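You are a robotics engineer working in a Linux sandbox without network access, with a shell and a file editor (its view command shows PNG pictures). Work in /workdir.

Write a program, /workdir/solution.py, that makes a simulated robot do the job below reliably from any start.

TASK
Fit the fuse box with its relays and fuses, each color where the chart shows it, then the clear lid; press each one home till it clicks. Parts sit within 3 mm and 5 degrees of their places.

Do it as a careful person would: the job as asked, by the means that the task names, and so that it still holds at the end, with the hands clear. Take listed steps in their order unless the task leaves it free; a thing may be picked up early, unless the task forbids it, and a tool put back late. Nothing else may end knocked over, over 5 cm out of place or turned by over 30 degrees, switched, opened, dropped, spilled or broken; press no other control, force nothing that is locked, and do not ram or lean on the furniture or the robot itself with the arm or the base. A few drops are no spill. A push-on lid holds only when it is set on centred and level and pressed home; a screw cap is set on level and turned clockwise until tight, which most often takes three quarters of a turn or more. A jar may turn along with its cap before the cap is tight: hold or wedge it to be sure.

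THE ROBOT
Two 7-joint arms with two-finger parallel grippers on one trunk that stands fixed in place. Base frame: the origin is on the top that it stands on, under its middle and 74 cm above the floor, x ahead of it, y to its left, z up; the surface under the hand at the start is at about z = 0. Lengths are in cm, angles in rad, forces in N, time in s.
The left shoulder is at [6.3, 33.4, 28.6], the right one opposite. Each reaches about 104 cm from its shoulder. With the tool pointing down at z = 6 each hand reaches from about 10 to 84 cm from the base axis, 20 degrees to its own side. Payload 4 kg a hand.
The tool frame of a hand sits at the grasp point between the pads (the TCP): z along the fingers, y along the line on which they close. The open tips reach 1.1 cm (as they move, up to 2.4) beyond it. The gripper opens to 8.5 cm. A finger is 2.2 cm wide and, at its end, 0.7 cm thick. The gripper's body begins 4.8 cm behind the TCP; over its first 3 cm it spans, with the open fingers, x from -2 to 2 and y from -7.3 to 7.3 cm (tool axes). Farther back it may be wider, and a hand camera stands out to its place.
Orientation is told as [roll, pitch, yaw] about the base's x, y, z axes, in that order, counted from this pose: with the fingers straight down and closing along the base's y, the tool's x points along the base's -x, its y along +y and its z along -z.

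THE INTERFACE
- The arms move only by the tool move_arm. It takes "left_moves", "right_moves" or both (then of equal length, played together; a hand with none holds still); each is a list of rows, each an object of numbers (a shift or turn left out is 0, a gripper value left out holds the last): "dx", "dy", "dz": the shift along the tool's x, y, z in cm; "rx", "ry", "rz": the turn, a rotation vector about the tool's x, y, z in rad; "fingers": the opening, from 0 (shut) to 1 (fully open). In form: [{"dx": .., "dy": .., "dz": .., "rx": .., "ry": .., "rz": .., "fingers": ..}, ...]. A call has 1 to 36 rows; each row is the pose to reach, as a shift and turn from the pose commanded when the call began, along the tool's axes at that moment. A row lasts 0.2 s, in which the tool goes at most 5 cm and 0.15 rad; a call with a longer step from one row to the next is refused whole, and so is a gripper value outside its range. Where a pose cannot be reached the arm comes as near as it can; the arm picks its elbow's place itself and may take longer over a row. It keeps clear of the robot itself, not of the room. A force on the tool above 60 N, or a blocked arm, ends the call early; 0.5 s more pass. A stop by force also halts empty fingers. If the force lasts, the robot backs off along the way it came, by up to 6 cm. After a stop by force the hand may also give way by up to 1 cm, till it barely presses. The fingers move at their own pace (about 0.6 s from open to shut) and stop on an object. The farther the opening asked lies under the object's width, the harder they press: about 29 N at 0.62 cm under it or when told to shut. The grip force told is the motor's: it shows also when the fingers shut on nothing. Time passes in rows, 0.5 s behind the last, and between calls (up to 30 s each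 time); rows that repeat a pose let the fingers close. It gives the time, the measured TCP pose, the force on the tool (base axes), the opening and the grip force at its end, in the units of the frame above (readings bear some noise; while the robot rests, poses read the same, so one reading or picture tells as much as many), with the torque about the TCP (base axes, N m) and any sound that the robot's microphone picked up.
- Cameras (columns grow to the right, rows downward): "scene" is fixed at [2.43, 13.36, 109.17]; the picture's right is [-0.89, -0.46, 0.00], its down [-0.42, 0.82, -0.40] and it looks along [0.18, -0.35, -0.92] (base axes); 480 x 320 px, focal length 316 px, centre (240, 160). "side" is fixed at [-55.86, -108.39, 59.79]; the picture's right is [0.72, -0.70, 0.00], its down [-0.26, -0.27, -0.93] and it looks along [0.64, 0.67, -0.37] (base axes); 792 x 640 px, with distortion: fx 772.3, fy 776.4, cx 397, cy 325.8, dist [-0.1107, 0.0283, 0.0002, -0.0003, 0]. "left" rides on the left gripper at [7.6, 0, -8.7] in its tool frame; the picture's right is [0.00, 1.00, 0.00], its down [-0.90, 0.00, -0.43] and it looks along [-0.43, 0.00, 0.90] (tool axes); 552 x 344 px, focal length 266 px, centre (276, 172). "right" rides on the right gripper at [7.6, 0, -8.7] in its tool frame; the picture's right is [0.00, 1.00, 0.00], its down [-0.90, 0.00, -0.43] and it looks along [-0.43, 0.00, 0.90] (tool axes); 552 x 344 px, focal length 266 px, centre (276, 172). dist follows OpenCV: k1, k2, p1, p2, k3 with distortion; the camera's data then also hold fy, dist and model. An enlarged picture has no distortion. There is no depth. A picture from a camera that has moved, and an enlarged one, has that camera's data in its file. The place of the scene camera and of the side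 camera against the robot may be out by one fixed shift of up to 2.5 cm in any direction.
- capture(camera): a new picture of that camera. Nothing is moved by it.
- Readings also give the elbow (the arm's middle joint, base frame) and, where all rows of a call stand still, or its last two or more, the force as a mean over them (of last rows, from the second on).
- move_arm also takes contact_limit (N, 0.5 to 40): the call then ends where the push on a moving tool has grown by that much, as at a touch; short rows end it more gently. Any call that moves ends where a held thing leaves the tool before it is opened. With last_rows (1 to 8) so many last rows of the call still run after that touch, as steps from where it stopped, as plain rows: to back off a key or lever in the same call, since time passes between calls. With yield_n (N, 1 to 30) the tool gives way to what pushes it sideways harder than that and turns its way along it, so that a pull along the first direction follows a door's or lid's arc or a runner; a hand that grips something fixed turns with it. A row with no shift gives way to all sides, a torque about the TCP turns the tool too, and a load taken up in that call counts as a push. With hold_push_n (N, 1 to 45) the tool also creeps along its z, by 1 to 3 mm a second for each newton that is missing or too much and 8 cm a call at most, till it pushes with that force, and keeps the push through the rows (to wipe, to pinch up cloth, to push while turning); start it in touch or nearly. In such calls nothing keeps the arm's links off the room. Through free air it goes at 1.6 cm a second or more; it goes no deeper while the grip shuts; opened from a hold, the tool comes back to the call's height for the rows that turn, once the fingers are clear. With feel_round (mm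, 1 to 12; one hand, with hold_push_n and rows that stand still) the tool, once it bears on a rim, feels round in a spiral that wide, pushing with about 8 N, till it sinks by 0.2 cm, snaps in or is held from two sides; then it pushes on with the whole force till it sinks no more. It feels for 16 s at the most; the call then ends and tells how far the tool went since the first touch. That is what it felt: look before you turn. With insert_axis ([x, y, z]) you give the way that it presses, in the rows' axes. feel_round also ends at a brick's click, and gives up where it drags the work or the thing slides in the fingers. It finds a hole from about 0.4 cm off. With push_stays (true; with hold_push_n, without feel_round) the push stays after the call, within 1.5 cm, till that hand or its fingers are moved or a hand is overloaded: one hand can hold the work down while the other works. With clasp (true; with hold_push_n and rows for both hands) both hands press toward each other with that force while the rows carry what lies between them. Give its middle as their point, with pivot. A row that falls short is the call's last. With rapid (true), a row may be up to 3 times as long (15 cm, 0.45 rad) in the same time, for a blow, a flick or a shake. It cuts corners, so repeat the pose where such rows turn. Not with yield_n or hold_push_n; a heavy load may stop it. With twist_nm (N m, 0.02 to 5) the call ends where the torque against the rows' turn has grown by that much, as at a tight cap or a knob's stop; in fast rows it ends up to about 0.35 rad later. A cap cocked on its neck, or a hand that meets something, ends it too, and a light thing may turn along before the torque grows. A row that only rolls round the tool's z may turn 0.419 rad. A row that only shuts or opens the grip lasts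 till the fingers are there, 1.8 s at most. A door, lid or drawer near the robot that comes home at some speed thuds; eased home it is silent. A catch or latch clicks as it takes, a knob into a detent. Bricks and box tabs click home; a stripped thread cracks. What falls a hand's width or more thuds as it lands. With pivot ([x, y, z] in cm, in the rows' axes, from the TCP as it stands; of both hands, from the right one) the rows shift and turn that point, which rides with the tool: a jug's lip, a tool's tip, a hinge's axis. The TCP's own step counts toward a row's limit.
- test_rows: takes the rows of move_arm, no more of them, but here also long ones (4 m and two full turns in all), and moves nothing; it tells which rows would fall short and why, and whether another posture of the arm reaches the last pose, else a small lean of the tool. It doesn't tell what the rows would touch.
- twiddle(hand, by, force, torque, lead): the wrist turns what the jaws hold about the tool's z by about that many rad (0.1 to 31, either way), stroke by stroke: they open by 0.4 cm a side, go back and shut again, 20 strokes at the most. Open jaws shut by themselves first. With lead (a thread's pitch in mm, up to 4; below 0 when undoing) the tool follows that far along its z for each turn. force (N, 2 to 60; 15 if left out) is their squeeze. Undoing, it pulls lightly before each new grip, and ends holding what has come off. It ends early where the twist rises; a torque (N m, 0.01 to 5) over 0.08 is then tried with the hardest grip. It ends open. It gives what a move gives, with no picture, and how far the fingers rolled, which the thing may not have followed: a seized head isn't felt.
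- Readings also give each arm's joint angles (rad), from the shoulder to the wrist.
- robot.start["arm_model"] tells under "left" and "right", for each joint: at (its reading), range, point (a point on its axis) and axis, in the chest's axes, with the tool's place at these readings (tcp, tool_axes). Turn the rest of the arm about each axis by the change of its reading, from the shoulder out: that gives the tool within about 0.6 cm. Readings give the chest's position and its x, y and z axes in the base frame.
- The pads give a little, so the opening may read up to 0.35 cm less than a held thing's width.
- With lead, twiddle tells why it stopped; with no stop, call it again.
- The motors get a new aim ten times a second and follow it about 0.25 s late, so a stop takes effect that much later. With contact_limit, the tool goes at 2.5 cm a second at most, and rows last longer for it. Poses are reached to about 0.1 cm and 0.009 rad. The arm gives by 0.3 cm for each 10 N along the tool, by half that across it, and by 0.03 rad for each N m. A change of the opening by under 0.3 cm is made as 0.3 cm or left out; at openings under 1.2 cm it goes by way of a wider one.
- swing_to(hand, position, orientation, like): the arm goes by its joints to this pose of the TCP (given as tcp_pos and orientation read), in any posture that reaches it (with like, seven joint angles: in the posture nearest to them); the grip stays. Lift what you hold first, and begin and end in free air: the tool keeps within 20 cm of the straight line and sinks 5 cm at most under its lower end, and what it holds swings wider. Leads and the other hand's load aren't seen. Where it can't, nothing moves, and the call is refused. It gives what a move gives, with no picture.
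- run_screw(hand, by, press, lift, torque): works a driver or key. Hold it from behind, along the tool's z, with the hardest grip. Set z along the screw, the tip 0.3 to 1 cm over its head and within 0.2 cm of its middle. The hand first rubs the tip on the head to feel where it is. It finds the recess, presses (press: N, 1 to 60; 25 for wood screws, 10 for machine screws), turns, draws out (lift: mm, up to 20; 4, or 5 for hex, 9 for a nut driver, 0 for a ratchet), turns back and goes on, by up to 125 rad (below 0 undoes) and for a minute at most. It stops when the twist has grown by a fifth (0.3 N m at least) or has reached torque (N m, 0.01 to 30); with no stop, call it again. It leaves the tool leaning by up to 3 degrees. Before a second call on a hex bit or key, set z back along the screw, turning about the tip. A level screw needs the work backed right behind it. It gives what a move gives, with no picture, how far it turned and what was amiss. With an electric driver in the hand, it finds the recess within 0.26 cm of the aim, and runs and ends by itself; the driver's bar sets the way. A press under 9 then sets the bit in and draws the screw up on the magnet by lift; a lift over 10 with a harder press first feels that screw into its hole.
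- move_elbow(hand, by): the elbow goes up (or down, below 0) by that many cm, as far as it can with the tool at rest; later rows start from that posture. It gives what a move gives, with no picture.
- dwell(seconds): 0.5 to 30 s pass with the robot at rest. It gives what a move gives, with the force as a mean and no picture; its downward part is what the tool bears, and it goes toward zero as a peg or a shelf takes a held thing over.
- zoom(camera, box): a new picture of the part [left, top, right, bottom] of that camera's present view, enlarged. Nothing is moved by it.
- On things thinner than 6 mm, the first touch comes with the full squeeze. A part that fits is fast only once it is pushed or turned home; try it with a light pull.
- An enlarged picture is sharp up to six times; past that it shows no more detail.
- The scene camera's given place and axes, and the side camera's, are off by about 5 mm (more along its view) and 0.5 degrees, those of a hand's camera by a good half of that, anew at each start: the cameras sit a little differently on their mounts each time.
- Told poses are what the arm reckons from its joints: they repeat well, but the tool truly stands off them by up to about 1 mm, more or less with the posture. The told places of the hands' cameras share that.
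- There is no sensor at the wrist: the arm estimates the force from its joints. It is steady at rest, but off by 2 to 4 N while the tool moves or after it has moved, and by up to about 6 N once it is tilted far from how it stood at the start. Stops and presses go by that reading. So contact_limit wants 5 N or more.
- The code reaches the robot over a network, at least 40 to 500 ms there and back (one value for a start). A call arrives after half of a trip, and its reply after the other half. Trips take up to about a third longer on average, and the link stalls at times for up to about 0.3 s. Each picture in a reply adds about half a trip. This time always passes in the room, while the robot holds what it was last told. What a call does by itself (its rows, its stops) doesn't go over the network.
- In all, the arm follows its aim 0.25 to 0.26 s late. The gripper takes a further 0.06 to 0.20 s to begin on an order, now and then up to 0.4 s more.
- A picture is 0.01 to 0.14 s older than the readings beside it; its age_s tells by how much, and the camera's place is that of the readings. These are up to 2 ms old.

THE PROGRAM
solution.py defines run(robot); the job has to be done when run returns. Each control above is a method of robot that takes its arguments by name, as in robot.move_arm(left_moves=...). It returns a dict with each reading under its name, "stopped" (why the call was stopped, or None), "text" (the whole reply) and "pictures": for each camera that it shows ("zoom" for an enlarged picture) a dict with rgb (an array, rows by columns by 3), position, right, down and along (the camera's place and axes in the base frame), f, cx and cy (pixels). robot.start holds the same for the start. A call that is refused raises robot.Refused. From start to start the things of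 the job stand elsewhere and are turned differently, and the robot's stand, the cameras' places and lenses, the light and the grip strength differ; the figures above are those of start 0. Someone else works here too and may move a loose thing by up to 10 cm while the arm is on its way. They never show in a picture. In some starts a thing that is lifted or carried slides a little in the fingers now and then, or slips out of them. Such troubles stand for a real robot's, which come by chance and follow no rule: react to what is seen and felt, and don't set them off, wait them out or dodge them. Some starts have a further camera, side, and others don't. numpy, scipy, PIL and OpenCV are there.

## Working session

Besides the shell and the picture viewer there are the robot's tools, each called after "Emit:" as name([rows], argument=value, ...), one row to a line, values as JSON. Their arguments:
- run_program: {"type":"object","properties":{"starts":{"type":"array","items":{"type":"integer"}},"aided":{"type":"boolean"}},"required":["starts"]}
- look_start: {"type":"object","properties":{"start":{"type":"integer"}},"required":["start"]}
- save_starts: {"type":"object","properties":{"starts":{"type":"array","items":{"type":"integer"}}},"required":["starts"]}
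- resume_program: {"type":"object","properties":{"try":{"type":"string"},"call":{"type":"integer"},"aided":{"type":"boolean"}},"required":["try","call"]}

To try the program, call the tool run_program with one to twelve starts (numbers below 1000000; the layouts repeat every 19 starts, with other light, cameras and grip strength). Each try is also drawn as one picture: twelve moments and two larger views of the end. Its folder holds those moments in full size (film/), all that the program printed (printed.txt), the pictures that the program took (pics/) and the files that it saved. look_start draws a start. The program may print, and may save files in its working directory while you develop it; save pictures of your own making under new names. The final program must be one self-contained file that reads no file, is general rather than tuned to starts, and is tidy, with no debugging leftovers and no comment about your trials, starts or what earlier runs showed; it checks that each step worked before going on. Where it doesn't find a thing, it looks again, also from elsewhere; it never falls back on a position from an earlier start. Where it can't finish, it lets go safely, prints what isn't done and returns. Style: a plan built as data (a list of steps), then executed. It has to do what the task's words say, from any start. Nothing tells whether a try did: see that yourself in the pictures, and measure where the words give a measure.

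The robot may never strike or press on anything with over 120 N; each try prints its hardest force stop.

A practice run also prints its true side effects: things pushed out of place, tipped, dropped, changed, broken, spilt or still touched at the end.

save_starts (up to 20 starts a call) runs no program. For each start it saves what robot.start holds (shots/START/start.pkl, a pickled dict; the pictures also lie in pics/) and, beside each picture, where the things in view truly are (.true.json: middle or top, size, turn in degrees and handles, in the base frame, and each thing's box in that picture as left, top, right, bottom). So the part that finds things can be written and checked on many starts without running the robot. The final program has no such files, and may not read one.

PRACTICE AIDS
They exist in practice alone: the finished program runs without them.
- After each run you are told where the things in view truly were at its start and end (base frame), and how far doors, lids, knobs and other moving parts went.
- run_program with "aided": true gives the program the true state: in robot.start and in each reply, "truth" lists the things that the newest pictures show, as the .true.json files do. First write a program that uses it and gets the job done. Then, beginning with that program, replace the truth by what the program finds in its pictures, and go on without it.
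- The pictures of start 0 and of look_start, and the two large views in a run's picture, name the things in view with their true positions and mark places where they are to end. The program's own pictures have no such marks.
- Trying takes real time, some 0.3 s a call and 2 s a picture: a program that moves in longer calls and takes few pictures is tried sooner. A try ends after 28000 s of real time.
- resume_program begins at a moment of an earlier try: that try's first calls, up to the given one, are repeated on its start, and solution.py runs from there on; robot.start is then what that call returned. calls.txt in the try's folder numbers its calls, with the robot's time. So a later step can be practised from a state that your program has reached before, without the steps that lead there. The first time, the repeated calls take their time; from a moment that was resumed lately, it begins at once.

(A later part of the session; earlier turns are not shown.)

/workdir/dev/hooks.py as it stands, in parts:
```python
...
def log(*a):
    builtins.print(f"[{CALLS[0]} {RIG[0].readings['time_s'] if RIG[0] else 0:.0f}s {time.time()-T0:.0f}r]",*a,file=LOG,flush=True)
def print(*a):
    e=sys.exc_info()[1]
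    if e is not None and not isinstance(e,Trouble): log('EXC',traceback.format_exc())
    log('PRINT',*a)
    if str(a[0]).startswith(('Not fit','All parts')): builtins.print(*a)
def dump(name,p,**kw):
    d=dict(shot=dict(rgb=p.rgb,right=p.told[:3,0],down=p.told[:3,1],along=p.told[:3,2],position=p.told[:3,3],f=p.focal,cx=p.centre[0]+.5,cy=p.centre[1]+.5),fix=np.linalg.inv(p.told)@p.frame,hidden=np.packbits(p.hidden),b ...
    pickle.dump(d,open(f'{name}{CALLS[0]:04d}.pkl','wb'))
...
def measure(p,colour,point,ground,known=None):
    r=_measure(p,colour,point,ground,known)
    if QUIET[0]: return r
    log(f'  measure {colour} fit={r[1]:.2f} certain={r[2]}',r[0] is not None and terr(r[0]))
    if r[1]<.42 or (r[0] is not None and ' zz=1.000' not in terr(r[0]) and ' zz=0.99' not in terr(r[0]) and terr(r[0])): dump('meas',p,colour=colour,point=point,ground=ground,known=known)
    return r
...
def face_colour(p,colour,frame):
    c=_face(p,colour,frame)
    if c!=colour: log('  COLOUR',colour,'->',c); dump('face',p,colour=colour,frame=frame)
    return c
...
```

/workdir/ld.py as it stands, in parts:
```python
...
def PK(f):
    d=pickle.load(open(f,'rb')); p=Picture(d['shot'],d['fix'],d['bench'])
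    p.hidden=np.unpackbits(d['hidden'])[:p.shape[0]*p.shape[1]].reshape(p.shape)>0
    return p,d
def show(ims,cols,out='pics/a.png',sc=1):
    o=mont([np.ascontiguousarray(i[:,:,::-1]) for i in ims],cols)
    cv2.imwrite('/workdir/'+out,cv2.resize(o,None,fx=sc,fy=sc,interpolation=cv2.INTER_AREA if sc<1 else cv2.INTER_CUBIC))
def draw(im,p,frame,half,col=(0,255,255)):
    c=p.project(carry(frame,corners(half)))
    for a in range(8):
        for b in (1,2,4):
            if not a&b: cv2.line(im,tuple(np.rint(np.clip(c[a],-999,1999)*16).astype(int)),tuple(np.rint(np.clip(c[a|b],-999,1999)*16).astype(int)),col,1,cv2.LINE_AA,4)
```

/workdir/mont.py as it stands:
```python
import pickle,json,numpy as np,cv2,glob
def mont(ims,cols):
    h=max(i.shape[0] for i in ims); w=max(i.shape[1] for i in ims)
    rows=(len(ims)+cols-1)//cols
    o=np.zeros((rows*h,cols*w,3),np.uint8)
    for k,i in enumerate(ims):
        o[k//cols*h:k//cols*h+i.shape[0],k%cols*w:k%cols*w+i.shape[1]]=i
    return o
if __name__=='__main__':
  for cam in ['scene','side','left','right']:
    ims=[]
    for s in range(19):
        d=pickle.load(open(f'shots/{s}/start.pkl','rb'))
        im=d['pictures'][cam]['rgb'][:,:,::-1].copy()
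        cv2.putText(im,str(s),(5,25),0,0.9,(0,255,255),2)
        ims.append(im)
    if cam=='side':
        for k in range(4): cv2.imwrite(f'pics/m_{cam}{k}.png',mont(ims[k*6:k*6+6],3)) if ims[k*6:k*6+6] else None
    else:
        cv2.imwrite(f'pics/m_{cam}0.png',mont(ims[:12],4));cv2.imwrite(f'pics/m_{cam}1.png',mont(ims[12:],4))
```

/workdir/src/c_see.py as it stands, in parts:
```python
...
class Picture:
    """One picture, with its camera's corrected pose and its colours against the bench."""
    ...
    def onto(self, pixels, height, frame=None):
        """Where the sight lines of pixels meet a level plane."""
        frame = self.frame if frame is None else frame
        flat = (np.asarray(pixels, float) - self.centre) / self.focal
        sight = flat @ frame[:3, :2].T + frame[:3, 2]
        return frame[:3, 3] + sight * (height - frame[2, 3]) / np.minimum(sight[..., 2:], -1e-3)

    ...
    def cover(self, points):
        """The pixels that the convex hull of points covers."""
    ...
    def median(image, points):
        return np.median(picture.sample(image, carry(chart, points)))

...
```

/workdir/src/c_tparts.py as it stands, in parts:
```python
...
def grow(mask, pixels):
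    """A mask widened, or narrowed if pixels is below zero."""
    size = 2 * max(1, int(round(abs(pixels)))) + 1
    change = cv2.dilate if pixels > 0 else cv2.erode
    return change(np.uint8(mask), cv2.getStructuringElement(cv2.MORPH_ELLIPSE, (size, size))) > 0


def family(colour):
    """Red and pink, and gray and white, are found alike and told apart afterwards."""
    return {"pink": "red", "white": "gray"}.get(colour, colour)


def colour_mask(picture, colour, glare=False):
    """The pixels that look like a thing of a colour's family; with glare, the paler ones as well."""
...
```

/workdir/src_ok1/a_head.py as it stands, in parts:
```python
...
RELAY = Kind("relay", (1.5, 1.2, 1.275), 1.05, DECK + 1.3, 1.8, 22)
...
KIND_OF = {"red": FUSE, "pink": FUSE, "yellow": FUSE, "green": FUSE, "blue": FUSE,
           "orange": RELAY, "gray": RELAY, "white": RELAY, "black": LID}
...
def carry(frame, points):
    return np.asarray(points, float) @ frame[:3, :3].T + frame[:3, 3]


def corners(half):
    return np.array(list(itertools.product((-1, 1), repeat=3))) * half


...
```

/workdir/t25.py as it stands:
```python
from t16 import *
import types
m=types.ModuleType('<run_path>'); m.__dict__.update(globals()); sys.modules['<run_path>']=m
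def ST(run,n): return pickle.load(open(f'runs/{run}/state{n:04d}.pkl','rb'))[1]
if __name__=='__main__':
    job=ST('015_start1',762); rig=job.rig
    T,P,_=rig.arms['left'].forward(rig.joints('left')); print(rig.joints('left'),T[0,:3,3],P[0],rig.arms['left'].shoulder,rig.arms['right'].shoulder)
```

```bash
cd /workdir && ls runs/025_start73 | head; ls runs/025_start73/pics | wc -l; ls runs/025_start73/pics | sed -n 1,400p | grep -E "^(22[4-9]|23[0-9]|24[0-3])_" | head -60; cat ld.py; cat dev/hooks.py
```

```text
calls.txt
face0226.pkl
face0235.pkl
face0242.pkl
face0375.pkl
face0604.pkl
face0717.pkl
face0813.pkl
face1029.pkl
film
1862
import pickle,time,json,glob,os,sys
for f in sorted(glob.glob('/workdir/src/*.py')): exec(compile(open(f).read(),f,'exec'))
from mont import mont
np.set_printoptions(precision=3,suppress=True,linewidth=170)
def L(f): return list(pickle.load(open(f,'rb'))['pictures'].values())[0]
def xyz(T): return np.array([*T[:2,3],np.degrees(heading(T))]).round(1)
def truth(s,name): return [t for t in json.load(open(f'/workdir/shots/{s}/pics/000_scene.true.json'))['things'] if name in t['name']]
def PK(f):
    d=pickle.load(open(f,'rb')); p=Picture(d['shot'],d['fix'],d['bench'])
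    p.hidden=np.unpackbits(d['hidden'])[:p.shape[0]*p.shape[1]].reshape(p.shape)>0
    return p,d
def show(ims,cols,out='pics/a.png',sc=1):
    o=mont([np.ascontiguousarray(i[:,:,::-1]) for i in ims],cols)
    cv2.imwrite('/workdir/'+out,cv2.resize(o,None,fx=sc,fy=sc,interpolation=cv2.INTER_AREA if sc<1 else cv2.INTER_CUBIC))
def draw(im,p,frame,half,col=(0,255,255)):
    c=p.project(carry(frame,corners(half)))
    for a in range(8):
        for b in (1,2,4):
            if not a&b: cv2.line(im,tuple(np.rint(np.clip(c[a],-999,1999)*16).astype(int)),tuple(np.rint(np.clip(c[a|b],-999,1999)*16).astype(int)),col,1,cv2.LINE_AA,4)
import pickle, time, sys, types, traceback, builtins
LOG=open('log.txt','w'); T0=time.time(); RIG=[None]; CALLS=[0]
np.set_printoptions(precision=2,suppress=True,linewidth=250)
def log(*a):
    builtins.print(f"[{CALLS[0]} {RIG[0].readings['time_s'] if RIG[0] else 0:.0f}s {time.time()-T0:.0f}r]",*a,file=LOG,flush=True)
def print(*a):
    e=sys.exc_info()[1]
    if e is not None and not isinstance(e,Trouble): log('EXC',traceback.format_exc())
    log('PRINT',*a)
    if str(a[0]).startswith(('Not fit','All parts')): builtins.print(*a)
def dump(name,p,**kw):
    d=dict(shot=dict(rgb=p.rgb,right=p.told[:3,0],down=p.told[:3,1],along=p.told[:3,2],position=p.told[:3,3],f=p.focal,cx=p.centre[0]+.5,cy=p.centre[1]+.5),fix=np.linalg.inv(p.told)@p.frame,hidden=np.packbits(p.hidden),bench=p.bench,truth=getattr(RIG[0],'truth',None),**kw)
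    pickle.dump(d,open(f'{name}{CALLS[0]:04d}.pkl','wb'))
def true_frame(t):
    k=KIND_OF['black' if 'lid' in t['name'] else t['name'].split()[0]]
    if k is LID: return planar(*t['centre'][:2],np.radians(t['yaw']),t['centre'][2]+2.05)
    return shift(*t['centre'])@turn('z',np.radians(t['yaw']))@turn('x',np.radians(t['tilt']))@shift(z=k.pins/2)
def terr(frame):
    c=[t for t in getattr(RIG[0],'truth',None) or [] if t['name'].split()[-1] in ('fuse','relay','lid')]
    if not c: return ''
    t=min(c,key=lambda t:np.linalg.norm(true_frame(t)[:3,3]-frame[:3,3])); T=true_frame(t)
    return f"| true {t['name']} d={(frame-T)[:3,3]} zz={frame[:3,2]@T[:3,2]:.3f} xx={frame[:3,0]@T[:3,0]:.3f} tilt={t['tilt']}"
def register():
    m=types.ModuleType(__name__); m.__dict__.update(globals()); sys.modules[__name__]=m
def checkpoint(job):
    rig=job.rig; r,rig.robot=rig.robot,None; rd=rig.readings; rig.readings={k:v for k,v in rd.items() if k not in('pictures','truth')}
    pickle.dump((CALLS[0],job),open(f'state{CALLS[0]:04d}.pkl','wb')); rig.robot,rig.readings=r,rd
def restore(f,robot):
    register(); CALLS[0],job=pickle.load(open(f,'rb')); job.rig.robot=robot; RIG[0]=job.rig; JOB[0]=job; return job
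def hook(cls,name):
    old=getattr(cls,name)
    def deco(f):
        setattr(cls,name,lambda self,*a,**k:f(lambda:old(self,*a,**k),self,*a,**k))
    return deco
JOB=[None]
@hook(Job,'__init__')
def _(old,self,robot): old(); RIG[0]=self.rig; JOB[0]=self; register()
@hook(Rig,'call')
def _(old,self,control,**a):
    try: r=old()
    except Trouble as e: log('  refused',control,str(e)[-60:]); raise
    CALLS[0]+=1
    if time.time()-T0>7000: log('TIMEOUT'); raise SystemError('dev timeout')
    if 'truth' in r: self.truth=r['truth']
    if r.get('heard'): log('  heard',r['heard'])
    if r['stopped'] and 'changed by as much' not in r['stopped'] and 'sank and bears' not in r['stopped']: log('  stopped',r['stopped'][:150])
    return r
@hook(Rig,'lower')
def _(old,self,hand,tool,step,force,*a):
    n=CALLS[0]; h=old()
    if force!=10 or h>.15 or CALLS[0]>n+1: log(f'  lower {force} h={h:.2f} calls={CALLS[0]-n}')
    return h
@hook(Rig,'grip')
def _(old,self,hand,o):
    w=old()
    if o==0: log('  grip',w)
    return w
@hook(Rig,'check')
def _(old,self,hand,aim,reply):
    try: old()
    except Trouble: log('  MISS',hand,difference(aim,self.tool(hand)),self.tool(hand)[:3,3],self.joints(hand),reply[hand+'_contact_force'],[l for l in reply['text'].split('\n') if 'reach' in l]); raise
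def _push(old,self,hand,force):
    T=self.tool(hand); old(); log('  push/feel',force,'went',difference(T,self.tool(hand))[:3],'z',round(self.tool(hand)[2,3],2),'w',self.opening(hand),self.clicked,self.readings[hand+'_contact_force'],(self.readings['stopped'] or '-')[29:60])
hook(Rig,'push')(_push); hook(Rig,'feel_in')(_push)
@hook(Job,'attempt')
def _(old,self,step):
    log('STEP',step.name); checkpoint(self); return old()
@hook(Job,'read_chart')
def _(old,self): old(); log(list(self.colours.values())[1:],self.place.chart[:2,3],np.degrees(heading(self.place.chart)))
@hook(Survey,'calibrate')
def _(old,self,h): old(); log(h,self.place.box[:2,3],np.degrees(heading(self.place.box)),100*difference(np.eye(4),self.rig.fix[h]))
@hook(Survey,'note')
def _(old,self,p,*a):
    before={t:(t.frame,t.measured) for t in self.place.loose}; old()
    new=[t for t in self.place.loose if t not in before]; gone=[t for t in before if t not in self.place.loose]
    moved=[t for t in self.place.loose if t in before and before[t][1] and not t.measured]
    f=lambda ts:[(t.colour,*t.position.round(1).tolist()) for t in ts]
    if new or gone or moved: log('  note',*a,'new',f(new),'gone',f(gone),'moved',f(moved))
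    if (new or gone or moved) and (self.place.fitted or self.place.load): dump('note',p,box=self.place.box,chart=self.place.chart,fitted=[(t.colour,t.frame) for t in self.place.fitted.values()])
_measure=measure
QUIET=[False]
_free=measure_freely
def measure_freely(ps,colour,point,taken,rng):
    QUIET[0]=True
    try: r=_free(ps,colour,point,taken,rng)
    finally: QUIET[0]=False
    log(f'  FREE {colour} fit={r[1]:.2f}',r[0][:3,3],r[0][2,:3],terr(r[0]))
    for i,p in enumerate(ps): dump(f'free{CALLS[0]:04d}_{i}',p,colour=colour,point=point,taken=taken,box=JOB[0].place.box)
    return r
def measure(p,colour,point,ground,known=None):
    r=_measure(p,colour,point,ground,known)
    if QUIET[0]: return r
    log(f'  measure {colour} fit={r[1]:.2f} certain={r[2]}',r[0] is not None and terr(r[0]))
    if r[1]<.42 or (r[0] is not None and ' zz=1.000' not in terr(r[0]) and ' zz=0.99' not in terr(r[0]) and terr(r[0])): dump('meas',p,colour=colour,point=point,ground=ground,known=known)
    return r
_face=face_colour
def face_colour(p,colour,frame):
    c=_face(p,colour,frame)
    if c!=colour: log('  COLOUR',colour,'->',c); dump('face',p,colour=colour,frame=frame)
    return c
@hook(Survey,'locate_box')
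def _(old,self,hand,so):
    b=old(); B=self.boxes.get(hand,self.place.box); log('  box',(b-B)[:2,3],round(np.degrees(wrap(heading(b)-heading(B))),2),'same' if b is B else '',terr(self.rig.tool(hand)@self.place.load.grasp.held)); return b
@hook(Worker,'carry_out')
def _(old,self,t,m,so=None):
    log('MOVE',t,t.position,m.hand,'->',m.goal[:3,3],'up' if m.goal[2,2]>.9 else 'side',f'cost {m.cost:.1f} slant {np.arccos(-m.grasp.tool[2,2].clip(-1,1)):.2f} w {m.grasp.width}'); old()
_lid=measure_lid
def measure_lid(ps,point,box,rng):
    r=_lid(ps,point,box,rng)
    log(f'  LID fit={r[1]:.2f}',r[0][:3,3],r[0][2,:3],carry(r[0],(0,0,-2.05)),[(t['centre'],t['tilt']) for t in getattr(RIG[0],'truth',[]) if 'lid' in t['name']])
    for i,p in enumerate(ps): dump(f'lid{CALLS[0]:04d}_{i}',p,point=point,box=box)
    return r
```

```bash
cd /workdir && cat src/c_see.py | sed -n 1,130p; grep -h "COLOUR" runs/02[2-5]_*/log.txt | sed 's/.*COLOUR/COLOUR/' | sort | uniq -c
```

```text
# ---------------------------------------------------------------------------- pictures

# Tints are (log red/green, log blue/green) against the bench, which is each picture's gray card.
WOOD = np.array([0.11, -0.22])
VIVID = 0.42
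HUES = {"red": -4, "pink": 23, "blue": 146, "green": -145, "yellow": -83, "orange": -54}


class Picture:
    """One picture, with its camera's corrected pose and its colours against the bench."""

    def __init__(self, shot, fix, bench=None):
        self.rgb = np.ascontiguousarray(shot["rgb"], np.uint8)
        axes = np.array([shot["right"], shot["down"], shot["along"]]).T
        self.told = pose(Rotation.from_matrix(axes).as_matrix(), shot["position"])
        self.frame = self.told @ fix
        self.focal, self.centre = shot["f"], np.array([shot["cx"], shot["cy"]]) - 0.5
        self.shape = self.rgb.shape[:2]
        self.hidden = np.zeros(self.shape, bool)
        logs = np.log(cv2.GaussianBlur(self.rgb.astype(np.float32), (0, 0), 0.8) + 1)
        tint = np.dstack([logs[..., 0] - logs[..., 1], logs[..., 2] - logs[..., 1]])
        self.bench = bench or (WOOD, np.log(130))
        before_robot = self.cover(spread(35, 30, 5) + (40, 0, 0))
        usable = (logs[..., 1] > 4.1) & (before_robot | (before_robot.mean() < 0.12))
        for width in (0.16, 0.09, 0.06):
            woody = usable & (np.linalg.norm(tint - self.bench[0], axis=2) < width)
            if woody.mean() > 0.03:
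                self.bench = np.median(tint[woody], 0), np.median(logs[..., 1][woody])
        self.tint, self.light = tint - self.bench[0], logs[..., 1] - self.bench[1]
        self.clipped = logs[..., 0] > np.log(248)
        self.tint[self.clipped, 0] = np.maximum(self.tint[self.clipped, 0], 0)
        self.off_wood = np.linalg.norm(self.tint, axis=2)
        self.vivid = np.linalg.norm(self.tint + WOOD, axis=2)
        self.hue = np.degrees(np.arctan2(self.tint[..., 1] + WOOD[1], self.tint[..., 0] + WOOD[0]))
        self.wood = (self.off_wood < 0.11) & (self.light > -1.0)
        self.plain = (self.tint @ unit(-WOOD) > 0.11 - 0.02 * self.clipped) & (self.vivid < 0.25)
        self.black, self.deck = self.light < -0.6, np.zeros(self.shape, bool)

    def mark_deck(self, box):
        """Note the pixels of the box's deck, which count as black however it shines."""
        self.deck = self.cover(carry(box, corners((*BOX_HALF, 0)) + (0, 0, DECK + 0.7)))
        seen = self.light[self.deck & self.plain & ~self.hidden]
        if len(seen):
            self.black |= self.deck & (self.light < min(np.percentile(seen, 25) + 0.3, -0.1))

    def hued(self, low, high, least=VIVID):
        """The vivid pixels with a hue between two angles (degrees)."""
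        return (self.vivid > least) & ((self.hue - low) % 360 < high - low)

    def project(self, points):
        """Pixels of points; those behind the camera land far outside."""
        local = (np.asarray(points, float) - self.frame[:3, 3]) @ self.frame[:3, :3]
        return self.centre + self.focal * local[..., :2] / np.maximum(local[..., 2:], 1e-3)

    def scale(self, point):
        """Pixels for each cm at a point."""
        return self.focal / max((point - self.frame[:3, 3]) @ self.frame[:3, 2], 1e-3)

    def onto(self, pixels, height, frame=None):
        """Where the sight lines of pixels meet a level plane."""
        frame = self.frame if frame is None else frame
        flat = (np.asarray(pixels, float) - self.centre) / self.focal
        sight = flat @ frame[:3, :2].T + frame[:3, 2]
        return frame[:3, 3] + sight * (height - frame[2, 3]) / np.minimum(sight[..., 2:], -1e-3)

    def sample(self, image, points):
        """The values of an image at points; zero outside the picture."""
        column, row = np.moveaxis(np.rint(np.clip(self.project(points), -9, 9999)).astype(int), -1, 0)
        inside = (column >= 0) & (column < self.shape[1]) & (row >= 0) & (row < self.shape[0])
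        return image[row * inside, column * inside] * inside

    def flatten(self, image, plane, half, scale):
        """An image as seen square on to a plane, with the plane's y along the rows."""
        x, y = np.meshgrid(*(np.arange(-round(h * scale), round(h * scale) + 1) / scale for h in half))
        pixels = self.project(carry(plane, np.dstack([x, y, 0 * x]))).astype(np.float32)
        return cv2.remap(image, pixels[..., 0], pixels[..., 1], cv2.INTER_LINEAR)

    def cover(self, points):
        """The pixels that the convex hull of points covers."""
        mask = np.zeros(self.shape, np.uint8)
        ahead = (points - self.frame[:3, 3]) @ self.frame[:3, 2] > 0.5
        if ahead.sum() > 2:
            pixels = np.clip(self.project(points[ahead]), -9999, 9999)
            cv2.fillConvexPoly(mask, cv2.convexHull(np.rint(pixels).astype(np.int32)), 1)
        return mask > 0

    def cover_blocks(self, blocks, margin=0.0):
        mask = np.zeros(self.shape, bool)
        for frame, half in blocks:
            mask |= self.cover(carry(frame, corners(np.add(half, margin))))
        return mask

    def cover_rods(self, rods):
        mask = np.zeros(self.shape, np.uint8)
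        for start, end, radius in rods:
            for point in np.linspace(start, end, int(np.linalg.norm(end - start) / radius * 2) + 2):
                size = radius * self.scale(point)
                if size < self.focal:
                    pixel = np.clip(self.project(point), -9999, 9999)
                    cv2.circle(mask, tuple(int(v) for v in pixel), int(size), 1, -1)
        return mask > 0


def spread(half_x, half_y, step, z=0.0):
    """Points over a rectangle."""
    x, y = np.meshgrid(*(np.linspace(-h, h, round(2 * h / step) + 1) for h in (half_x, half_y)))
    return np.column_stack([x.ravel(), y.ravel(), np.full(x.size, z)])


def rim(half_x, half_y, step, z=0.0):
    """Points round a rectangle."""
    points = spread(half_x, half_y, step, z)
    return points[(np.abs(points[:, :2]) > np.array([half_x, half_y]) - 1e-6).any(1)]


def search(picture, model, middle, reach, swing):
    """Slide a model, a list of (points, mask they should lie on), over the bench near a pose.

    Gives the best pose and its score: 1 if all fits, 0 if nothing is seen.
    """
    votes = [np.where(picture.hidden, 0, np.where(mask, 1.0, -1.0)) for _, mask in model]
    best, step, yaw_step = (*middle[:2, 3], heading(middle)), min(1.6, reach / 3), min(0.1, swing / 2)
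    while True:
        blur = np.clip(0.35 * step * picture.scale(np.array([*best[:2], 0])), 0.7, 6)
        maps = [cv2.GaussianBlur(image, (0, 0), blur) for image in votes]
        places = spread(reach, reach, step) + (*best[:2], 0)
        yaws = best[2] + np.linspace(-swing, swing, round(2 * swing / yaw_step) + 1)
        scores = np.array([np.mean([picture.sample(image, places[:, None] + carry(turn("z", yaw), points)).mean(1)
                                    for (points, _), image in zip(model, maps)], 0) for yaw in yaws])
        i, j = np.unravel_index(scores.argmax(), scores.shape)
    107 COLOUR black -> None
      1 COLOUR blue -> None
     19 COLOUR gray -> None
     14 COLOUR gray -> white
      9 COLOUR green -> None
     23 COLOUR pink -> None
    112 COLOUR pink -> red
     11 COLOUR red -> None
     93 COLOUR red -> pink
     12 COLOUR white -> None
     14 COLOUR white -> gray
      7 COLOUR yellow -> None
```

```bash
cd /workdir && cat > t52.py <<'E'
from ld import *
ims=[]
def val(picture,colour,frame):
    half = np.array(KIND_OF[colour].half)
    tops = carry(frame, corners(half))
    face = picture.cover(tops[tops[:, 2] > frame[2, 3]])
    scale = picture.scale(frame[:3, 3])
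    face = grow(face, -0.15 * scale) & ~picture.hidden
    own = face & colour_mask(picture, colour, True)
    if own.sum()<5: return None
    away = cv2.distanceTransform(np.uint8(~own), cv2.DIST_L2, 3) / scale
    ground = picture.light[(away < 4) & picture.wood & ~picture.hidden]
    return np.median(picture.light[own]),np.percentile(ground,[10,50,90]) if len(ground)>20 else None, own.sum()/face.sum()
for f in sorted(glob.glob('runs/02[2-5]_*/face*.pkl')):
    p,d=PK(f)
    if family(d['colour'])!='gray': continue
    c=face_colour(p,d['colour'],d['frame'])
    if c is None: continue
    tr=[t for t in d['truth'] or [] if 'relay' in t['name']]
    t=min(tr,key=lambda t:np.linalg.norm(np.array(t['centre'])-d['frame'][:3,3])) if tr else None
    print(f,d['colour'],'->',c,t and t['name'],d['frame'][:3,3],val(p,d['colour'],d['frame']))
    if t and t['name'].split()[0]!=c:
        im=p.rgb.copy(); draw(im,p,d['frame'],RELAY.half); ims.append(im)
show(ims,3,sc=.7)
E
python3 t52.py
```

```text
runs/022_start15/face0131.pkl gray -> white gray relay [31.308 24.013  6.325] (np.float32(0.053973675), array([-0.821, -0.377, -0.216]), np.float64(0.9838233406085505))
runs/022_start15/face0140.pkl white -> gray gray relay [31.334 24.035  6.325] (np.float32(-0.06697798), array([-0.262, -0.064,  0.058]), np.float64(0.9963314630988347))
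runs/022_start2/face0536.pkl white -> white white relay [ 18.12 -11.97   1.2 ] (np.float32(0.24196172), array([-0.253, -0.004,  0.039]), np.float64(1.0))
runs/022_start2/face0591.pkl white -> white white relay [36.108 -9.012  1.2  ] (np.float32(0.3087759), array([-0.231, -0.006,  0.184]), np.float64(1.0))
runs/022_start2/face0678.pkl white -> white white relay [ 18.474 -12.279   1.275] (np.float32(0.24678016), array([-0.33 , -0.01 ,  0.054]), np.float64(1.0))
runs/022_start2/face0682.pkl white -> white white relay [ 18.373 -12.206   1.2  ] (np.float32(0.19157767), array([-0.343, -0.009,  0.044]), np.float64(1.0))
runs/022_start2/face0694.pkl white -> white white relay [ 18.338 -12.253   1.2  ] (np.float32(0.25539398), array([-0.226, -0.025,  0.022]), np.float64(1.0))
runs/022_start2/face3020.pkl white -> white white relay [ 18.358 -12.241   1.2  ] (np.float32(0.23073149), array([-0.311, -0.021,  0.026]), np.float64(1.0))
runs/022_start2/face3029.pkl white -> white white relay [ 18.382 -12.227   1.2  ] (np.float32(0.23518515), array([-0.248, -0.042,  0.009]), np.float64(1.0))
runs/022_start2/face3033.pkl white -> white white relay [ 18.352 -12.257   1.2  ] (np.float32(0.22586179), array([-0.185, -0.01 ,  0.054]), np.float64(1.0))
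runs/022_start2/face3062.pkl white -> white white relay [27.072 -9.     2.325] (np.float32(0.21464825), array([-0.254, -0.015,  0.036]), np.float64(0.998320738874895))
runs/022_start5/face0131.pkl white -> gray gray relay [57.502  3.676  6.325] (np.float32(-0.05400157), array([-0.497, -0.229, -0.101]), np.float64(0.9992617201919527))
runs/022_start5/face0135.pkl gray -> white gray relay [57.502  3.694  6.325] (np.float32(0.09710026), array([-0.474, -0.108,  0.002]), np.float64(0.9976771196283392))
runs/022_start5/face0318.pkl white -> gray gray relay [53.952 -9.12   2.325] (np.float32(-0.07859802), array([-0.224,  0.018,  0.105]), np.float64(0.9786717267552182))
runs/022_start5/face0353.pkl gray -> white gray relay [49.875  8.086  5.2  ] (np.float32(0.15055037), array([-0.973, -0.253, -0.157]), np.float64(1.0))
runs/022_start5/face0362.pkl white -> gray gray relay [49.866  7.996  5.2  ] (np.float32(-0.11987591), array([-0.219, -0.031,  0.027]), np.float64(1.0))
runs/022_start5/face0366.pkl white -> gray gray relay [49.884  8.026  5.2  ] (np.float32(-0.0012807846), array([-0.946, -0.345,  0.308]), np.float64(1.0))
runs/022_start5/face0380.pkl white -> gray gray relay [45.06  23.982  1.2  ] (np.float32(-0.12416363), array([-0.401, -0.01 ,  0.113]), np.float64(1.0))
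runs/022_start5/face0540.pkl gray -> white gray relay [44.763  1.065  6.325] (np.float32(0.041475534), array([-0.974, -0.487, -0.26 ]), np.float64(1.0))
runs/022_start6/face0159.pkl gray -> white gray relay [28.47   6.38   6.325] (np.float32(0.24587345), array([-0.535, -0.071, -0.   ]), np.float64(0.9991278679726284))
runs/022_start6/face0168.pkl white -> gray gray relay [28.494  6.403  6.325] (np.float32(-0.13198209), array([-0.294,  0.013,  0.04 ]), np.float64(0.9941163652211811))
runs/022_start7/face0156.pkl gray -> white gray relay [28.697 -1.205  6.325] (np.float32(0.2289598), array([-0.207, -0.023,  0.079]), np.float64(0.6429954809554551))
runs/022_start7/face0165.pkl white -> gray gray relay [28.33  -2.141  6.325] (np.float32(-0.0690155), array([-0.532, -0.065,  0.08 ]), np.float64(0.9987446197991392))
runs/023_start39/face0887.pkl gray -> white gray relay [ 28.699 -15.221   5.3  ] (np.float32(-0.11538172), array([-0.79 , -0.555, -0.244]), np.float64(0.9379582628313593))
runs/023_start39/face0890.pkl gray -> white gray relay [ 28.699 -15.221   5.3  ] (np.float32(-0.03686571), array([-0.646, -0.35 , -0.115]), np.float64(0.947452229299363))
runs/024_start58/face0815.pkl gray -> white gray relay [28.423 -0.778  5.3  ] (np.float32(-0.067415), array([-0.683, -0.457, -0.34 ]), np.float64(0.996309963099631))
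runs/024_start64/face0731.pkl gray -> white gray relay [28.374 -0.734  5.3  ] (np.float32(-0.124904156), array([-0.671, -0.419, -0.294]), np.float64(0.9931578947368421))
runs/025_start73/face0226.pkl white -> gray white relay [ 3.888 15.273  1.2  ] (np.float32(0.056199074), array([-0.321, -0.166,  0.035]), np.float64(1.0))
runs/025_start73/face0235.pkl gray -> white white relay [ 3.904 15.276  1.2  ] (np.float32(0.1764803), array([-0.308, -0.095,  0.093]), np.float64(1.0))
runs/025_start73/face0242.pkl white -> gray white relay [ 3.754 15.228  1.2  ] (np.float32(0.10918093), array([-0.417, -0.148,  0.053]), np.float64(1.0))
runs/025_start73/face1029.pkl gray -> white white relay [ 3.798 15.226  1.2  ] (np.float32(0.22207546), array([-0.301, -0.078,  0.024]), np.float64(1.0))
```

View /workdir/pics/a.png

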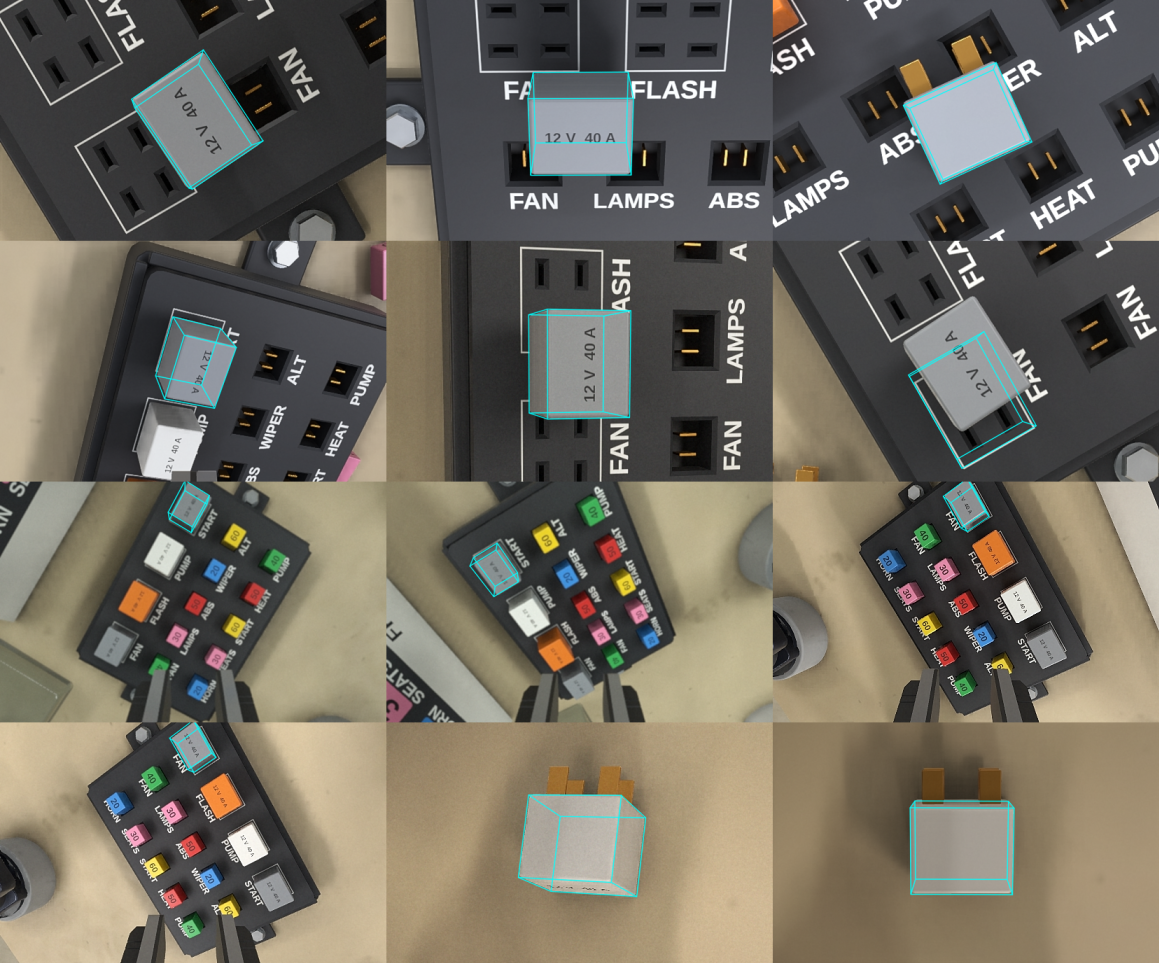

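```bash
cd /workdir && ls runs/025_start73/pics | sed -n 300,310p; cat runs/025_start73/pics/$(ls runs/025_start73/pics | grep zoom.json | sed -n 30p); sed -n 222,230p runs/025_start73/calls.txt | cut -c1-200; nproc; ls -d runs/*/log.txt | wc -l
```

```text
1270_left.png
1277_left.json
1277_left.png
1278_zoom.json
1278_zoom.png
1285_left.json
1285_left.png
1292_left.json
1292_left.png
1293_zoom.json
1293_zoom.png
{"position": [7.77, 19.34, 23.54], "right": [-0.2696, 0.9549, -0.1242], "down": [0.9612, 0.2591, -0.0949], "along": [-0.0585, -0.1449, -0.9877], "f": 1086.8, "cx": 273.8, "cy": 308.5, "age_s": 0.036}222 454.2 s move_arm
223 456.1 s move_arm
224 461.9 s swing_to
225 462.1 s capture
226 462.6 s zoom
227 464.5 s swing_to
228 464.7 s capture
229 465.1 s zoom
230 468.3 s swing_to
2
68
```

```bash
cd /workdir && cat t45.py | head -20; cat > t53.py <<'E'
from ld import *
import re
from PIL import Image
from multiprocessing import Pool
def J(f):
    d=json.load(open(f)); d['rgb']=np.array(Image.open(f[:-5]+'.png').convert('RGB')); return Picture(d,np.eye(4))
jobs=[]
for lg in sorted(glob.glob('runs/*/log.txt')):
    for line in open(lg):
        m=re.match(r'\[(\d+) .*measure (gray|white) fit=(\S+) .*true (gray|white) relay d=\[(.*?)\].*tilt=(\d+)',line)
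        if m and float(m[3])>.45:
            f=f'{os.path.dirname(lg)}/pics/{int(m[1]):03d}_zoom.json'
            if os.path.exists(f): jobs.append((f,m[4],int(m[6])))
print(len(jobs))
def one(j):
    f,c,tilt=j; p=J(f)
    ctr=np.array(p.shape[::-1])/2
    pt=p.onto(ctr,1.2 if tilt else 2.3)
    if p.wood.mean()<.4: return None
    fr,fit,_=measure(p,'gray',pt,0)
    if fit<.45: return None
    tops=carry(fr,corners(np.array(RELAY.half))); face=p.cover(tops[tops[:,2]>fr[2,3]]); s=p.scale(fr[:3,3])
    face=grow(face,-.15*s); own=face&colour_mask(p,'gray',True)
    if own.sum()<.55*face.sum(): return None
    away=cv2.distanceTransform(np.uint8(~own),cv2.DIST_L2,3)/s
    out=dict(f=f,c=c,tilt=tilt,pos=fr[:3,3],light=np.percentile(p.light[own],[10,50,90]),rgb=np.median(p.rgb[own],0),tint=np.median(p.tint[own],0))
    for r in (1.5,2.5,4):
        g=p.light[(away<r)&p.wood]; out[r]=np.percentile(g,[10,25,50,75,90]) if len(g)>20 else np.full(5,np.nan)
    return out
if __name__=='__main__':
    with Pool(2) as P: R=[r for r in P.map(one,jobs) if r]
    pickle.dump(R,open('gw.pkl','wb')); print(len(R))
E
OMP_NUM_THREADS=1 timeout 570 python3 t53.py
```

```text
from t25 import *
def J(f):
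    d=json.load(open(f)); d['rgb']=cv2.imread(f[:-5]+'.png')[:,:,::-1]; return Picture(d,np.eye(4))
if __name__=='__main__':
  ims=[]
  for s,c0,box in ((5,1610,(52.5,6.4)),(6,1680,(23.5,2.3)),(15,1670,(28.7,15.9))):
    fs=[f for f in glob.glob(f'runs/022_start{s}/pics/*_left.json')+glob.glob(f'runs/022_start{s}/pics/*_right.json') if int(f.split('/')[-1].split('_')[0])>c0]
    out=[]
    for f in fs:
        d=json.load(open(f)); v=np.array([*box,6])-d['position']; r=np.linalg.norm(v); c=v@d['along']/r
        if c>.93: out.append((r,f))
    out.sort(); used=[]
    for r,f in out:
        if any(abs(r-u)<.5 for u in used): continue
        used.append(r); p=J(f); u=p.project(np.array([*box,6.])).astype(int); k=int(15*p.scale(np.array([*box,6.])))
        cr=np.pad(p.rgb,((k,k),(k,k),(0,0)))[u[1]:u[1]+2*k,u[0]:u[0]+2*k]; ims.append(cv2.resize(cr,(380,380),interpolation=cv2.INTER_CUBIC)); print(f,round(r))
        if len(used)==4: break
    while len(ims)%4: ims.append(ims[-1]*0)
  show(ims,4)
187
43
```

```bash
cd /workdir && for d in runs/024_start5[78] runs/025_start73 runs/021_*; do echo $d $(ls $d/pics 2>/dev/null| wc -l) $(grep -c "measure \(gray\|white\)" $d/log.txt); done; grep "measure \(gray\|white\)" runs/024_start57/log.txt | cut -c1-120; ls runs/024_start57/pics | grep zoom.json | sort -n | head -40 | tr '\n' ' '; python3 - <<'E'
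import pickle,numpy as np
R=pickle.load(open('/workdir/gw.pkl','rb'))
np.set_printoptions(precision=2,suppress=True,linewidth=200)
for r in sorted(R,key=lambda r:(r['c'],r['light'][1]-r[4][4])): print(r['f'][5:],r['c'],r['tilt'],r['pos'],r['light'],r[4],r['tint'])
E
```

```text
runs/024_start57 918 12
runs/024_start58 526 12
runs/025_start73 1862 23
runs/021_start2 182 6
runs/021_start5 134 3
runs/021_start6 86 1
runs/021_start7 414 6
[88 168s 162r]   measure gray fit=0.67 certain=True | true gray relay d=[0.12 0.04 0.  ] zz=1.000 xx=1.000 tilt=90
[92 176s 169r]   measure gray fit=0.68 certain=True | true gray relay d=[0.11 0.11 0.  ] zz=1.000 xx=1.000 tilt=90
[106 206s 196r]   measure gray fit=0.66 certain=True | true gray relay d=[0.01 0.08 0.  ] zz=1.000 xx=1.000 tilt=90
[121 242s 228r]   measure gray fit=0.87 certain=True | true gray relay d=[0.06 0.05 0.  ] zz=1.000 xx=1.000 tilt=0
[196 422s 389r]   measure white fit=0.58 certain=True | true white relay d=[0.03 0.02 0.  ] zz=1.000 xx=1.000 tilt=90
[202 442s 402r]   measure white fit=0.58 certain=True | true white relay d=[-0.03  0.14  0.  ] zz=1.000 xx=1.000 tilt=90
[216 475s 429r]   measure white fit=0.63 certain=True | true white relay d=[-0.02  0.13  0.  ] zz=1.000 xx=1.000 tilt=90
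[230 516s 461r]   measure white fit=0.79 certain=True | true white relay d=[0.03 0.08 0.  ] zz=1.000 xx=1.000 tilt=0
[246 554s 493r]   measure gray fit=0.65 certain=True | true gray relay d=[0.04 0.11 0.  ] zz=1.000 xx=1.000 tilt=90
[250 559s 499r]   measure gray fit=0.70 certain=True | true gray relay d=[0.06 0.13 0.  ] zz=1.000 xx=1.000 tilt=90
[266 599s 533r]   measure gray fit=0.81 certain=True | true gray relay d=[ 0.03 -0.04  0.  ] zz=1.000 xx=1.000 tilt=90
[281 634s 567r]   measure gray fit=0.82 certain=True | true gray relay d=[ 0.07 -0.02  0.  ] zz=1.000 xx=1.000 tilt=0
016_zoom.json 020_zoom.json 024_zoom.json 037_zoom.json 041_zoom.json 045_zoom.json 060_zoom.json 062_zoom.json 063_zoom.json 064_zoom.json 065_zoom.json 066_zoom.json 067_zoom.json 068_zoom.json 069_zoom.json 070_zoom.json 071_zoom.json 072_zoom.json 073_zoom.json 074_zoom.json 075_zoom.json 076_zoom.json 107_zoom.json 112_zoom.json 128_zoom.json 146_zoom.json 154_zoom.json 165_zoom.json 168_zoom.json 171_zoom.json 174_zoom.json 179_zoom.json 196_zoom.json 213_zoom.json 220_zoom.json 230_zoom.json 237_zoom.json 252_zoom.json 267_zoom.json 275_zoom.json 015_start4/pics/104_zoom.json gray 90 [23.52 49.63  1.2 ] [-0.2  -0.16 -0.14] [-0.2  -0.06  0.    0.08  0.18] [-0.11  0.24]
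023_start48/pics/287_zoom.json gray 0 [72.85 22.94  1.2 ] [-0.15 -0.11 -0.06] [-0.11 -0.03  0.01  0.13  0.19] [-0.12  0.24]
020_start35/pics/089_zoom.json gray 0 [ 11.65 -15.78   1.2 ] [-0.12 -0.1  -0.06] [-0.45 -0.26 -0.12  0.04  0.18] [-0.11  0.23]
023_start49/pics/082_zoom.json gray 90 [73.28 16.31  1.2 ] [-0.2  -0.18 -0.14] [-0.19 -0.07 -0.    0.03  0.08] [-0.12  0.24]
015_start4/pics/100_zoom.json gray 90 [23.12 49.45  1.2 ] [-0.17 -0.16 -0.14] [-0.16 -0.07 -0.02  0.05  0.08] [-0.1   0.23]
025_start71/pics/092_zoom.json gray 90 [52.22 17.09  1.2 ] [-0.18 -0.15 -0.13] [-0.61 -0.36 -0.11  0.05  0.09] [-0.11  0.24]
020_start32/pics/256_zoom.json gray 0 [ 8.91 21.29  1.2 ] [-0.18 -0.17 -0.16] [-0.18 -0.07  0.    0.04  0.06] [-0.11  0.23]
023_start56/pics/105_zoom.json gray 90 [27.06 53.58  1.2 ] [-0.13 -0.11 -0.09] [-0.26 -0.1  -0.02  0.04  0.1 ] [-0.12  0.24]
023_start46/pics/103_zoom.json gray 90 [74.4   7.14  1.2 ] [-0.16 -0.15 -0.14] [-0.13 -0.03  0.01  0.04  0.06] [-0.11  0.23]
024_start62/pics/088_zoom.json gray 0 [61.01 32.6   1.2 ] [-0.22 -0.17 -0.15] [-0.19 -0.11 -0.01  0.02  0.03] [-0.11  0.23]
020_start22/pics/088_zoom.json gray 90 [67.47 -1.05  1.2 ] [-0.05 -0.04 -0.02] [-0.32 -0.19 -0.02  0.1   0.16] [-0.11  0.22]
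025_start73/pics/093_zoom.json gray 90 [ 11.46 -15.31   1.2 ] [-0.03 -0.02 -0.01] [-0.49 -0.3  -0.03  0.12  0.17] [-0.11  0.24]
023_start45/pics/090_zoom.json gray 90 [32.17  8.88  1.2 ] [-0.12 -0.11 -0.11] [-0.22 -0.09 -0.01  0.05  0.06] [-0.11  0.22]
023_start53/pics/334_zoom.json gray 0 [15.37 36.72  1.2 ] [-0.1  -0.08 -0.07] [-0.31 -0.12 -0.01  0.04  0.09] [-0.12  0.24]
022_start8/pics/717_zoom.json gray 0 [54.59 -9.4   2.33] [0.   0.01 0.02] [-0.15 -0.05  0.06  0.14  0.18] [-0.12  0.25]
022_start5/pics/558_zoom.json gray 0 [60.12  0.54  2.33] [-0.25 -0.14 -0.13] [-0.39 -0.32 -0.25 -0.15 -0.02] [-0.11  0.22]
024_start60/pics/093_zoom.json gray 90 [54.23 -3.87  1.2 ] [-0.1   0.01  0.02] [-0.51 -0.34 -0.01  0.06  0.1 ] [-0.12  0.26]
022_start15/pics/516_zoom.json gray 0 [30.93 10.    2.33] [-0.23 -0.13 -0.12] [-0.47 -0.31 -0.2  -0.11 -0.06] [-0.11  0.22]
024_start60/pics/108_zoom.json gray 90 [54.33 -3.77  1.2 ] [0.04 0.13 0.14] [-0.44 -0.29 -0.12  0.15  0.18] [-0.12  0.25]
022_start6/pics/745_zoom.json gray 0 [ 38.78 -12.16   1.5 ] [0.37 0.39 0.42] [-0.28 -0.16 -0.    0.15  0.21] [-0.08  0.18]
020_start19/pics/226_zoom.json gray 90 [18.18 15.    1.2 ] [0.24 0.25 0.26] [-0.21 -0.07 -0.01  0.04  0.06] [-0.08  0.18]
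022_start8/pics/597_zoom.json gray 0 [21.07  5.99  2.33] [0.26 0.28 0.3 ] [-0.14 -0.05 -0.01  0.02  0.06] [-0.08  0.17]
025_start74/pics/280_zoom.json gray 90 [ 21.27 -17.91   1.2 ] [0.28 0.3  0.32] [-0.31 -0.04 -0.    0.04  0.08] [-0.08  0.17]
025_start74/pics/296_zoom.json gray 90 [ 45.2  -17.79   2.33] [0.34 0.35 0.36] [-0.14 -0.07 -0.01  0.06  0.08] [-0.08  0.18]
024_start63/pics/234_zoom.json gray 90 [41.98 15.06  1.2 ] [0.31 0.33 0.35] [-0.28 -0.09 -0.01  0.03  0.06] [-0.08  0.18]
024_start62/pics/231_zoom.json gray 90 [45.   24.32  1.2 ] [0.33 0.34 0.35] [-0.27 -0.14 -0.    0.04  0.07] [-0.08  0.18]
025_start73/pics/1109_zoom.json gray 0 [29.73 11.9   1.2 ] [0.39 0.39 0.4 ] [-0.15 -0.08 -0.01  0.05  0.12] [-0.09  0.18]
023_start46/pics/308_zoom.json gray 90 [49.29 -8.59  1.2 ] [0.41 0.42 0.43] [-0.24 -0.12 -0.03  0.08  0.13] [-0.09  0.18]
022_start8/pics/582_zoom.json gray 90 [54.09 -9.02  1.2 ] [0.43 0.44 0.44] [-0.29 -0.08  0.01  0.09  0.13] [-0.09  0.19]
022_start5/pics/428_zoom.json white 90 [90.58 -5.73  1.2 ] [0.19 0.21 0.24] [-0.18 -0.1  -0.03  0.01  0.04] [-0.08  0.16]
025_start69/pics/358_zoom.json white 90 [59.51 20.87  1.2 ] [0.35 0.38 0.43] [-0.29 -0.1  -0.01  0.14  0.19] [-0.08  0.18]
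020_start35/pics/178_zoom.json white 90 [ 3.67 14.95  1.2 ] [0.2  0.23 0.24] [-0.2  -0.1  -0.05  0.    0.03] [-0.08  0.18]
023_start56/pics/359_zoom.json white 0 [20.41 29.04  1.2 ] [0.28 0.29 0.3 ] [-0.22 -0.06 -0.02  0.02  0.08] [-0.08  0.17]
024_start63/pics/214_zoom.json white 0 [ 6.14 19.44  1.2 ] [0.25 0.26 0.27] [-0.21 -0.08 -0.03  0.02  0.05] [-0.08  0.18]
024_start66/pics/202_zoom.json white 0 [82.47 34.36  1.2 ] [0.26 0.32 0.35] [-0.09 -0.04  0.01  0.06  0.09] [-0.08  0.19]
024_start57/pics/230_zoom.json white 0 [19.15 13.06  1.2 ] [0.27 0.28 0.29] [-0.16 -0.06 -0.01  0.02  0.05] [-0.08  0.17]
023_start48/pics/229_zoom.json white 0 [45.99 26.85  1.2 ] [0.37 0.39 0.41] [-0.21 -0.1  -0.01  0.11  0.15] [-0.1  0.2]
022_start5/pics/444_zoom.json white 90 [90.63 -5.32  1.2 ] [0.29 0.31 0.32] [-0.17 -0.05 -0.01  0.03  0.05] [-0.08  0.17]
023_start52/pics/283_zoom.json white 90 [71.29 -1.64  1.2 ] [0.3  0.3  0.31] [-0.17 -0.05  0.    0.03  0.05] [-0.08  0.17]
022_start7/pics/392_zoom.json white 0 [37.08 -0.88  1.2 ] [0.36 0.37 0.37] [-0.44 -0.29 -0.03  0.09  0.11] [-0.08  0.17]
025_start71/pics/281_zoom.json white 0 [71.24 -1.9   1.2 ] [0.27 0.31 0.33] [-0.44 -0.32 -0.08  0.02  0.04] [-0.09  0.2 ]
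022_start6/pics/723_zoom.json white 0 [39.3  -3.45  1.5 ] [0.33 0.37 0.4 ] [-0.37 -0.19 -0.07  0.03  0.09] [-0.09  0.18]
024_start61/pics/233_zoom.json white 90 [16.78 26.45  1.2 ] [0.38 0.4  0.42] [-0.52 -0.32 -0.02  0.07  0.11] [-0.08  0.17]
```

```bash
cd /workdir && python3 - <<'E'
s=open('t53.py').read()
s=s.replace("""    for line in open(lg):
""","""    D=os.path.dirname(lg)
    zc=[int(l.split()[0]) for l in open(D+'/calls.txt') if l.split()[-1]=='zoom']
    zp=sorted(glob.glob(D+'/pics/*_zoom.json'),key=lambda f:int(f.split('/')[-1].split('_')[0]))
    if len(zc)!=len(zp): print('skip',D,len(zc),len(zp)); continue
    Z=dict(zip(zc,zp))
    for line in open(lg):
""").replace("f=f'{os.path.dirname(lg)}/pics/{int(m[1]):03d}_zoom.json'","f=Z.get(int(m[1]),'-')").replace("if p.wood.mean()<.4","if p.wood.mean()<.3")
open('t53.py','w').write(s)
E
OMP_NUM_THREADS=1 timeout 575 python3 t53.py
```

```text
skip runs/009_start1 27 0
skip runs/010_start1 27 0
skip runs/011_start1 27 0
skip runs/013_start1 32 1
skip runs/014_start1 32 1
skip runs/016_start4 149 0
skip runs/017_start4 193 0
759
699
```

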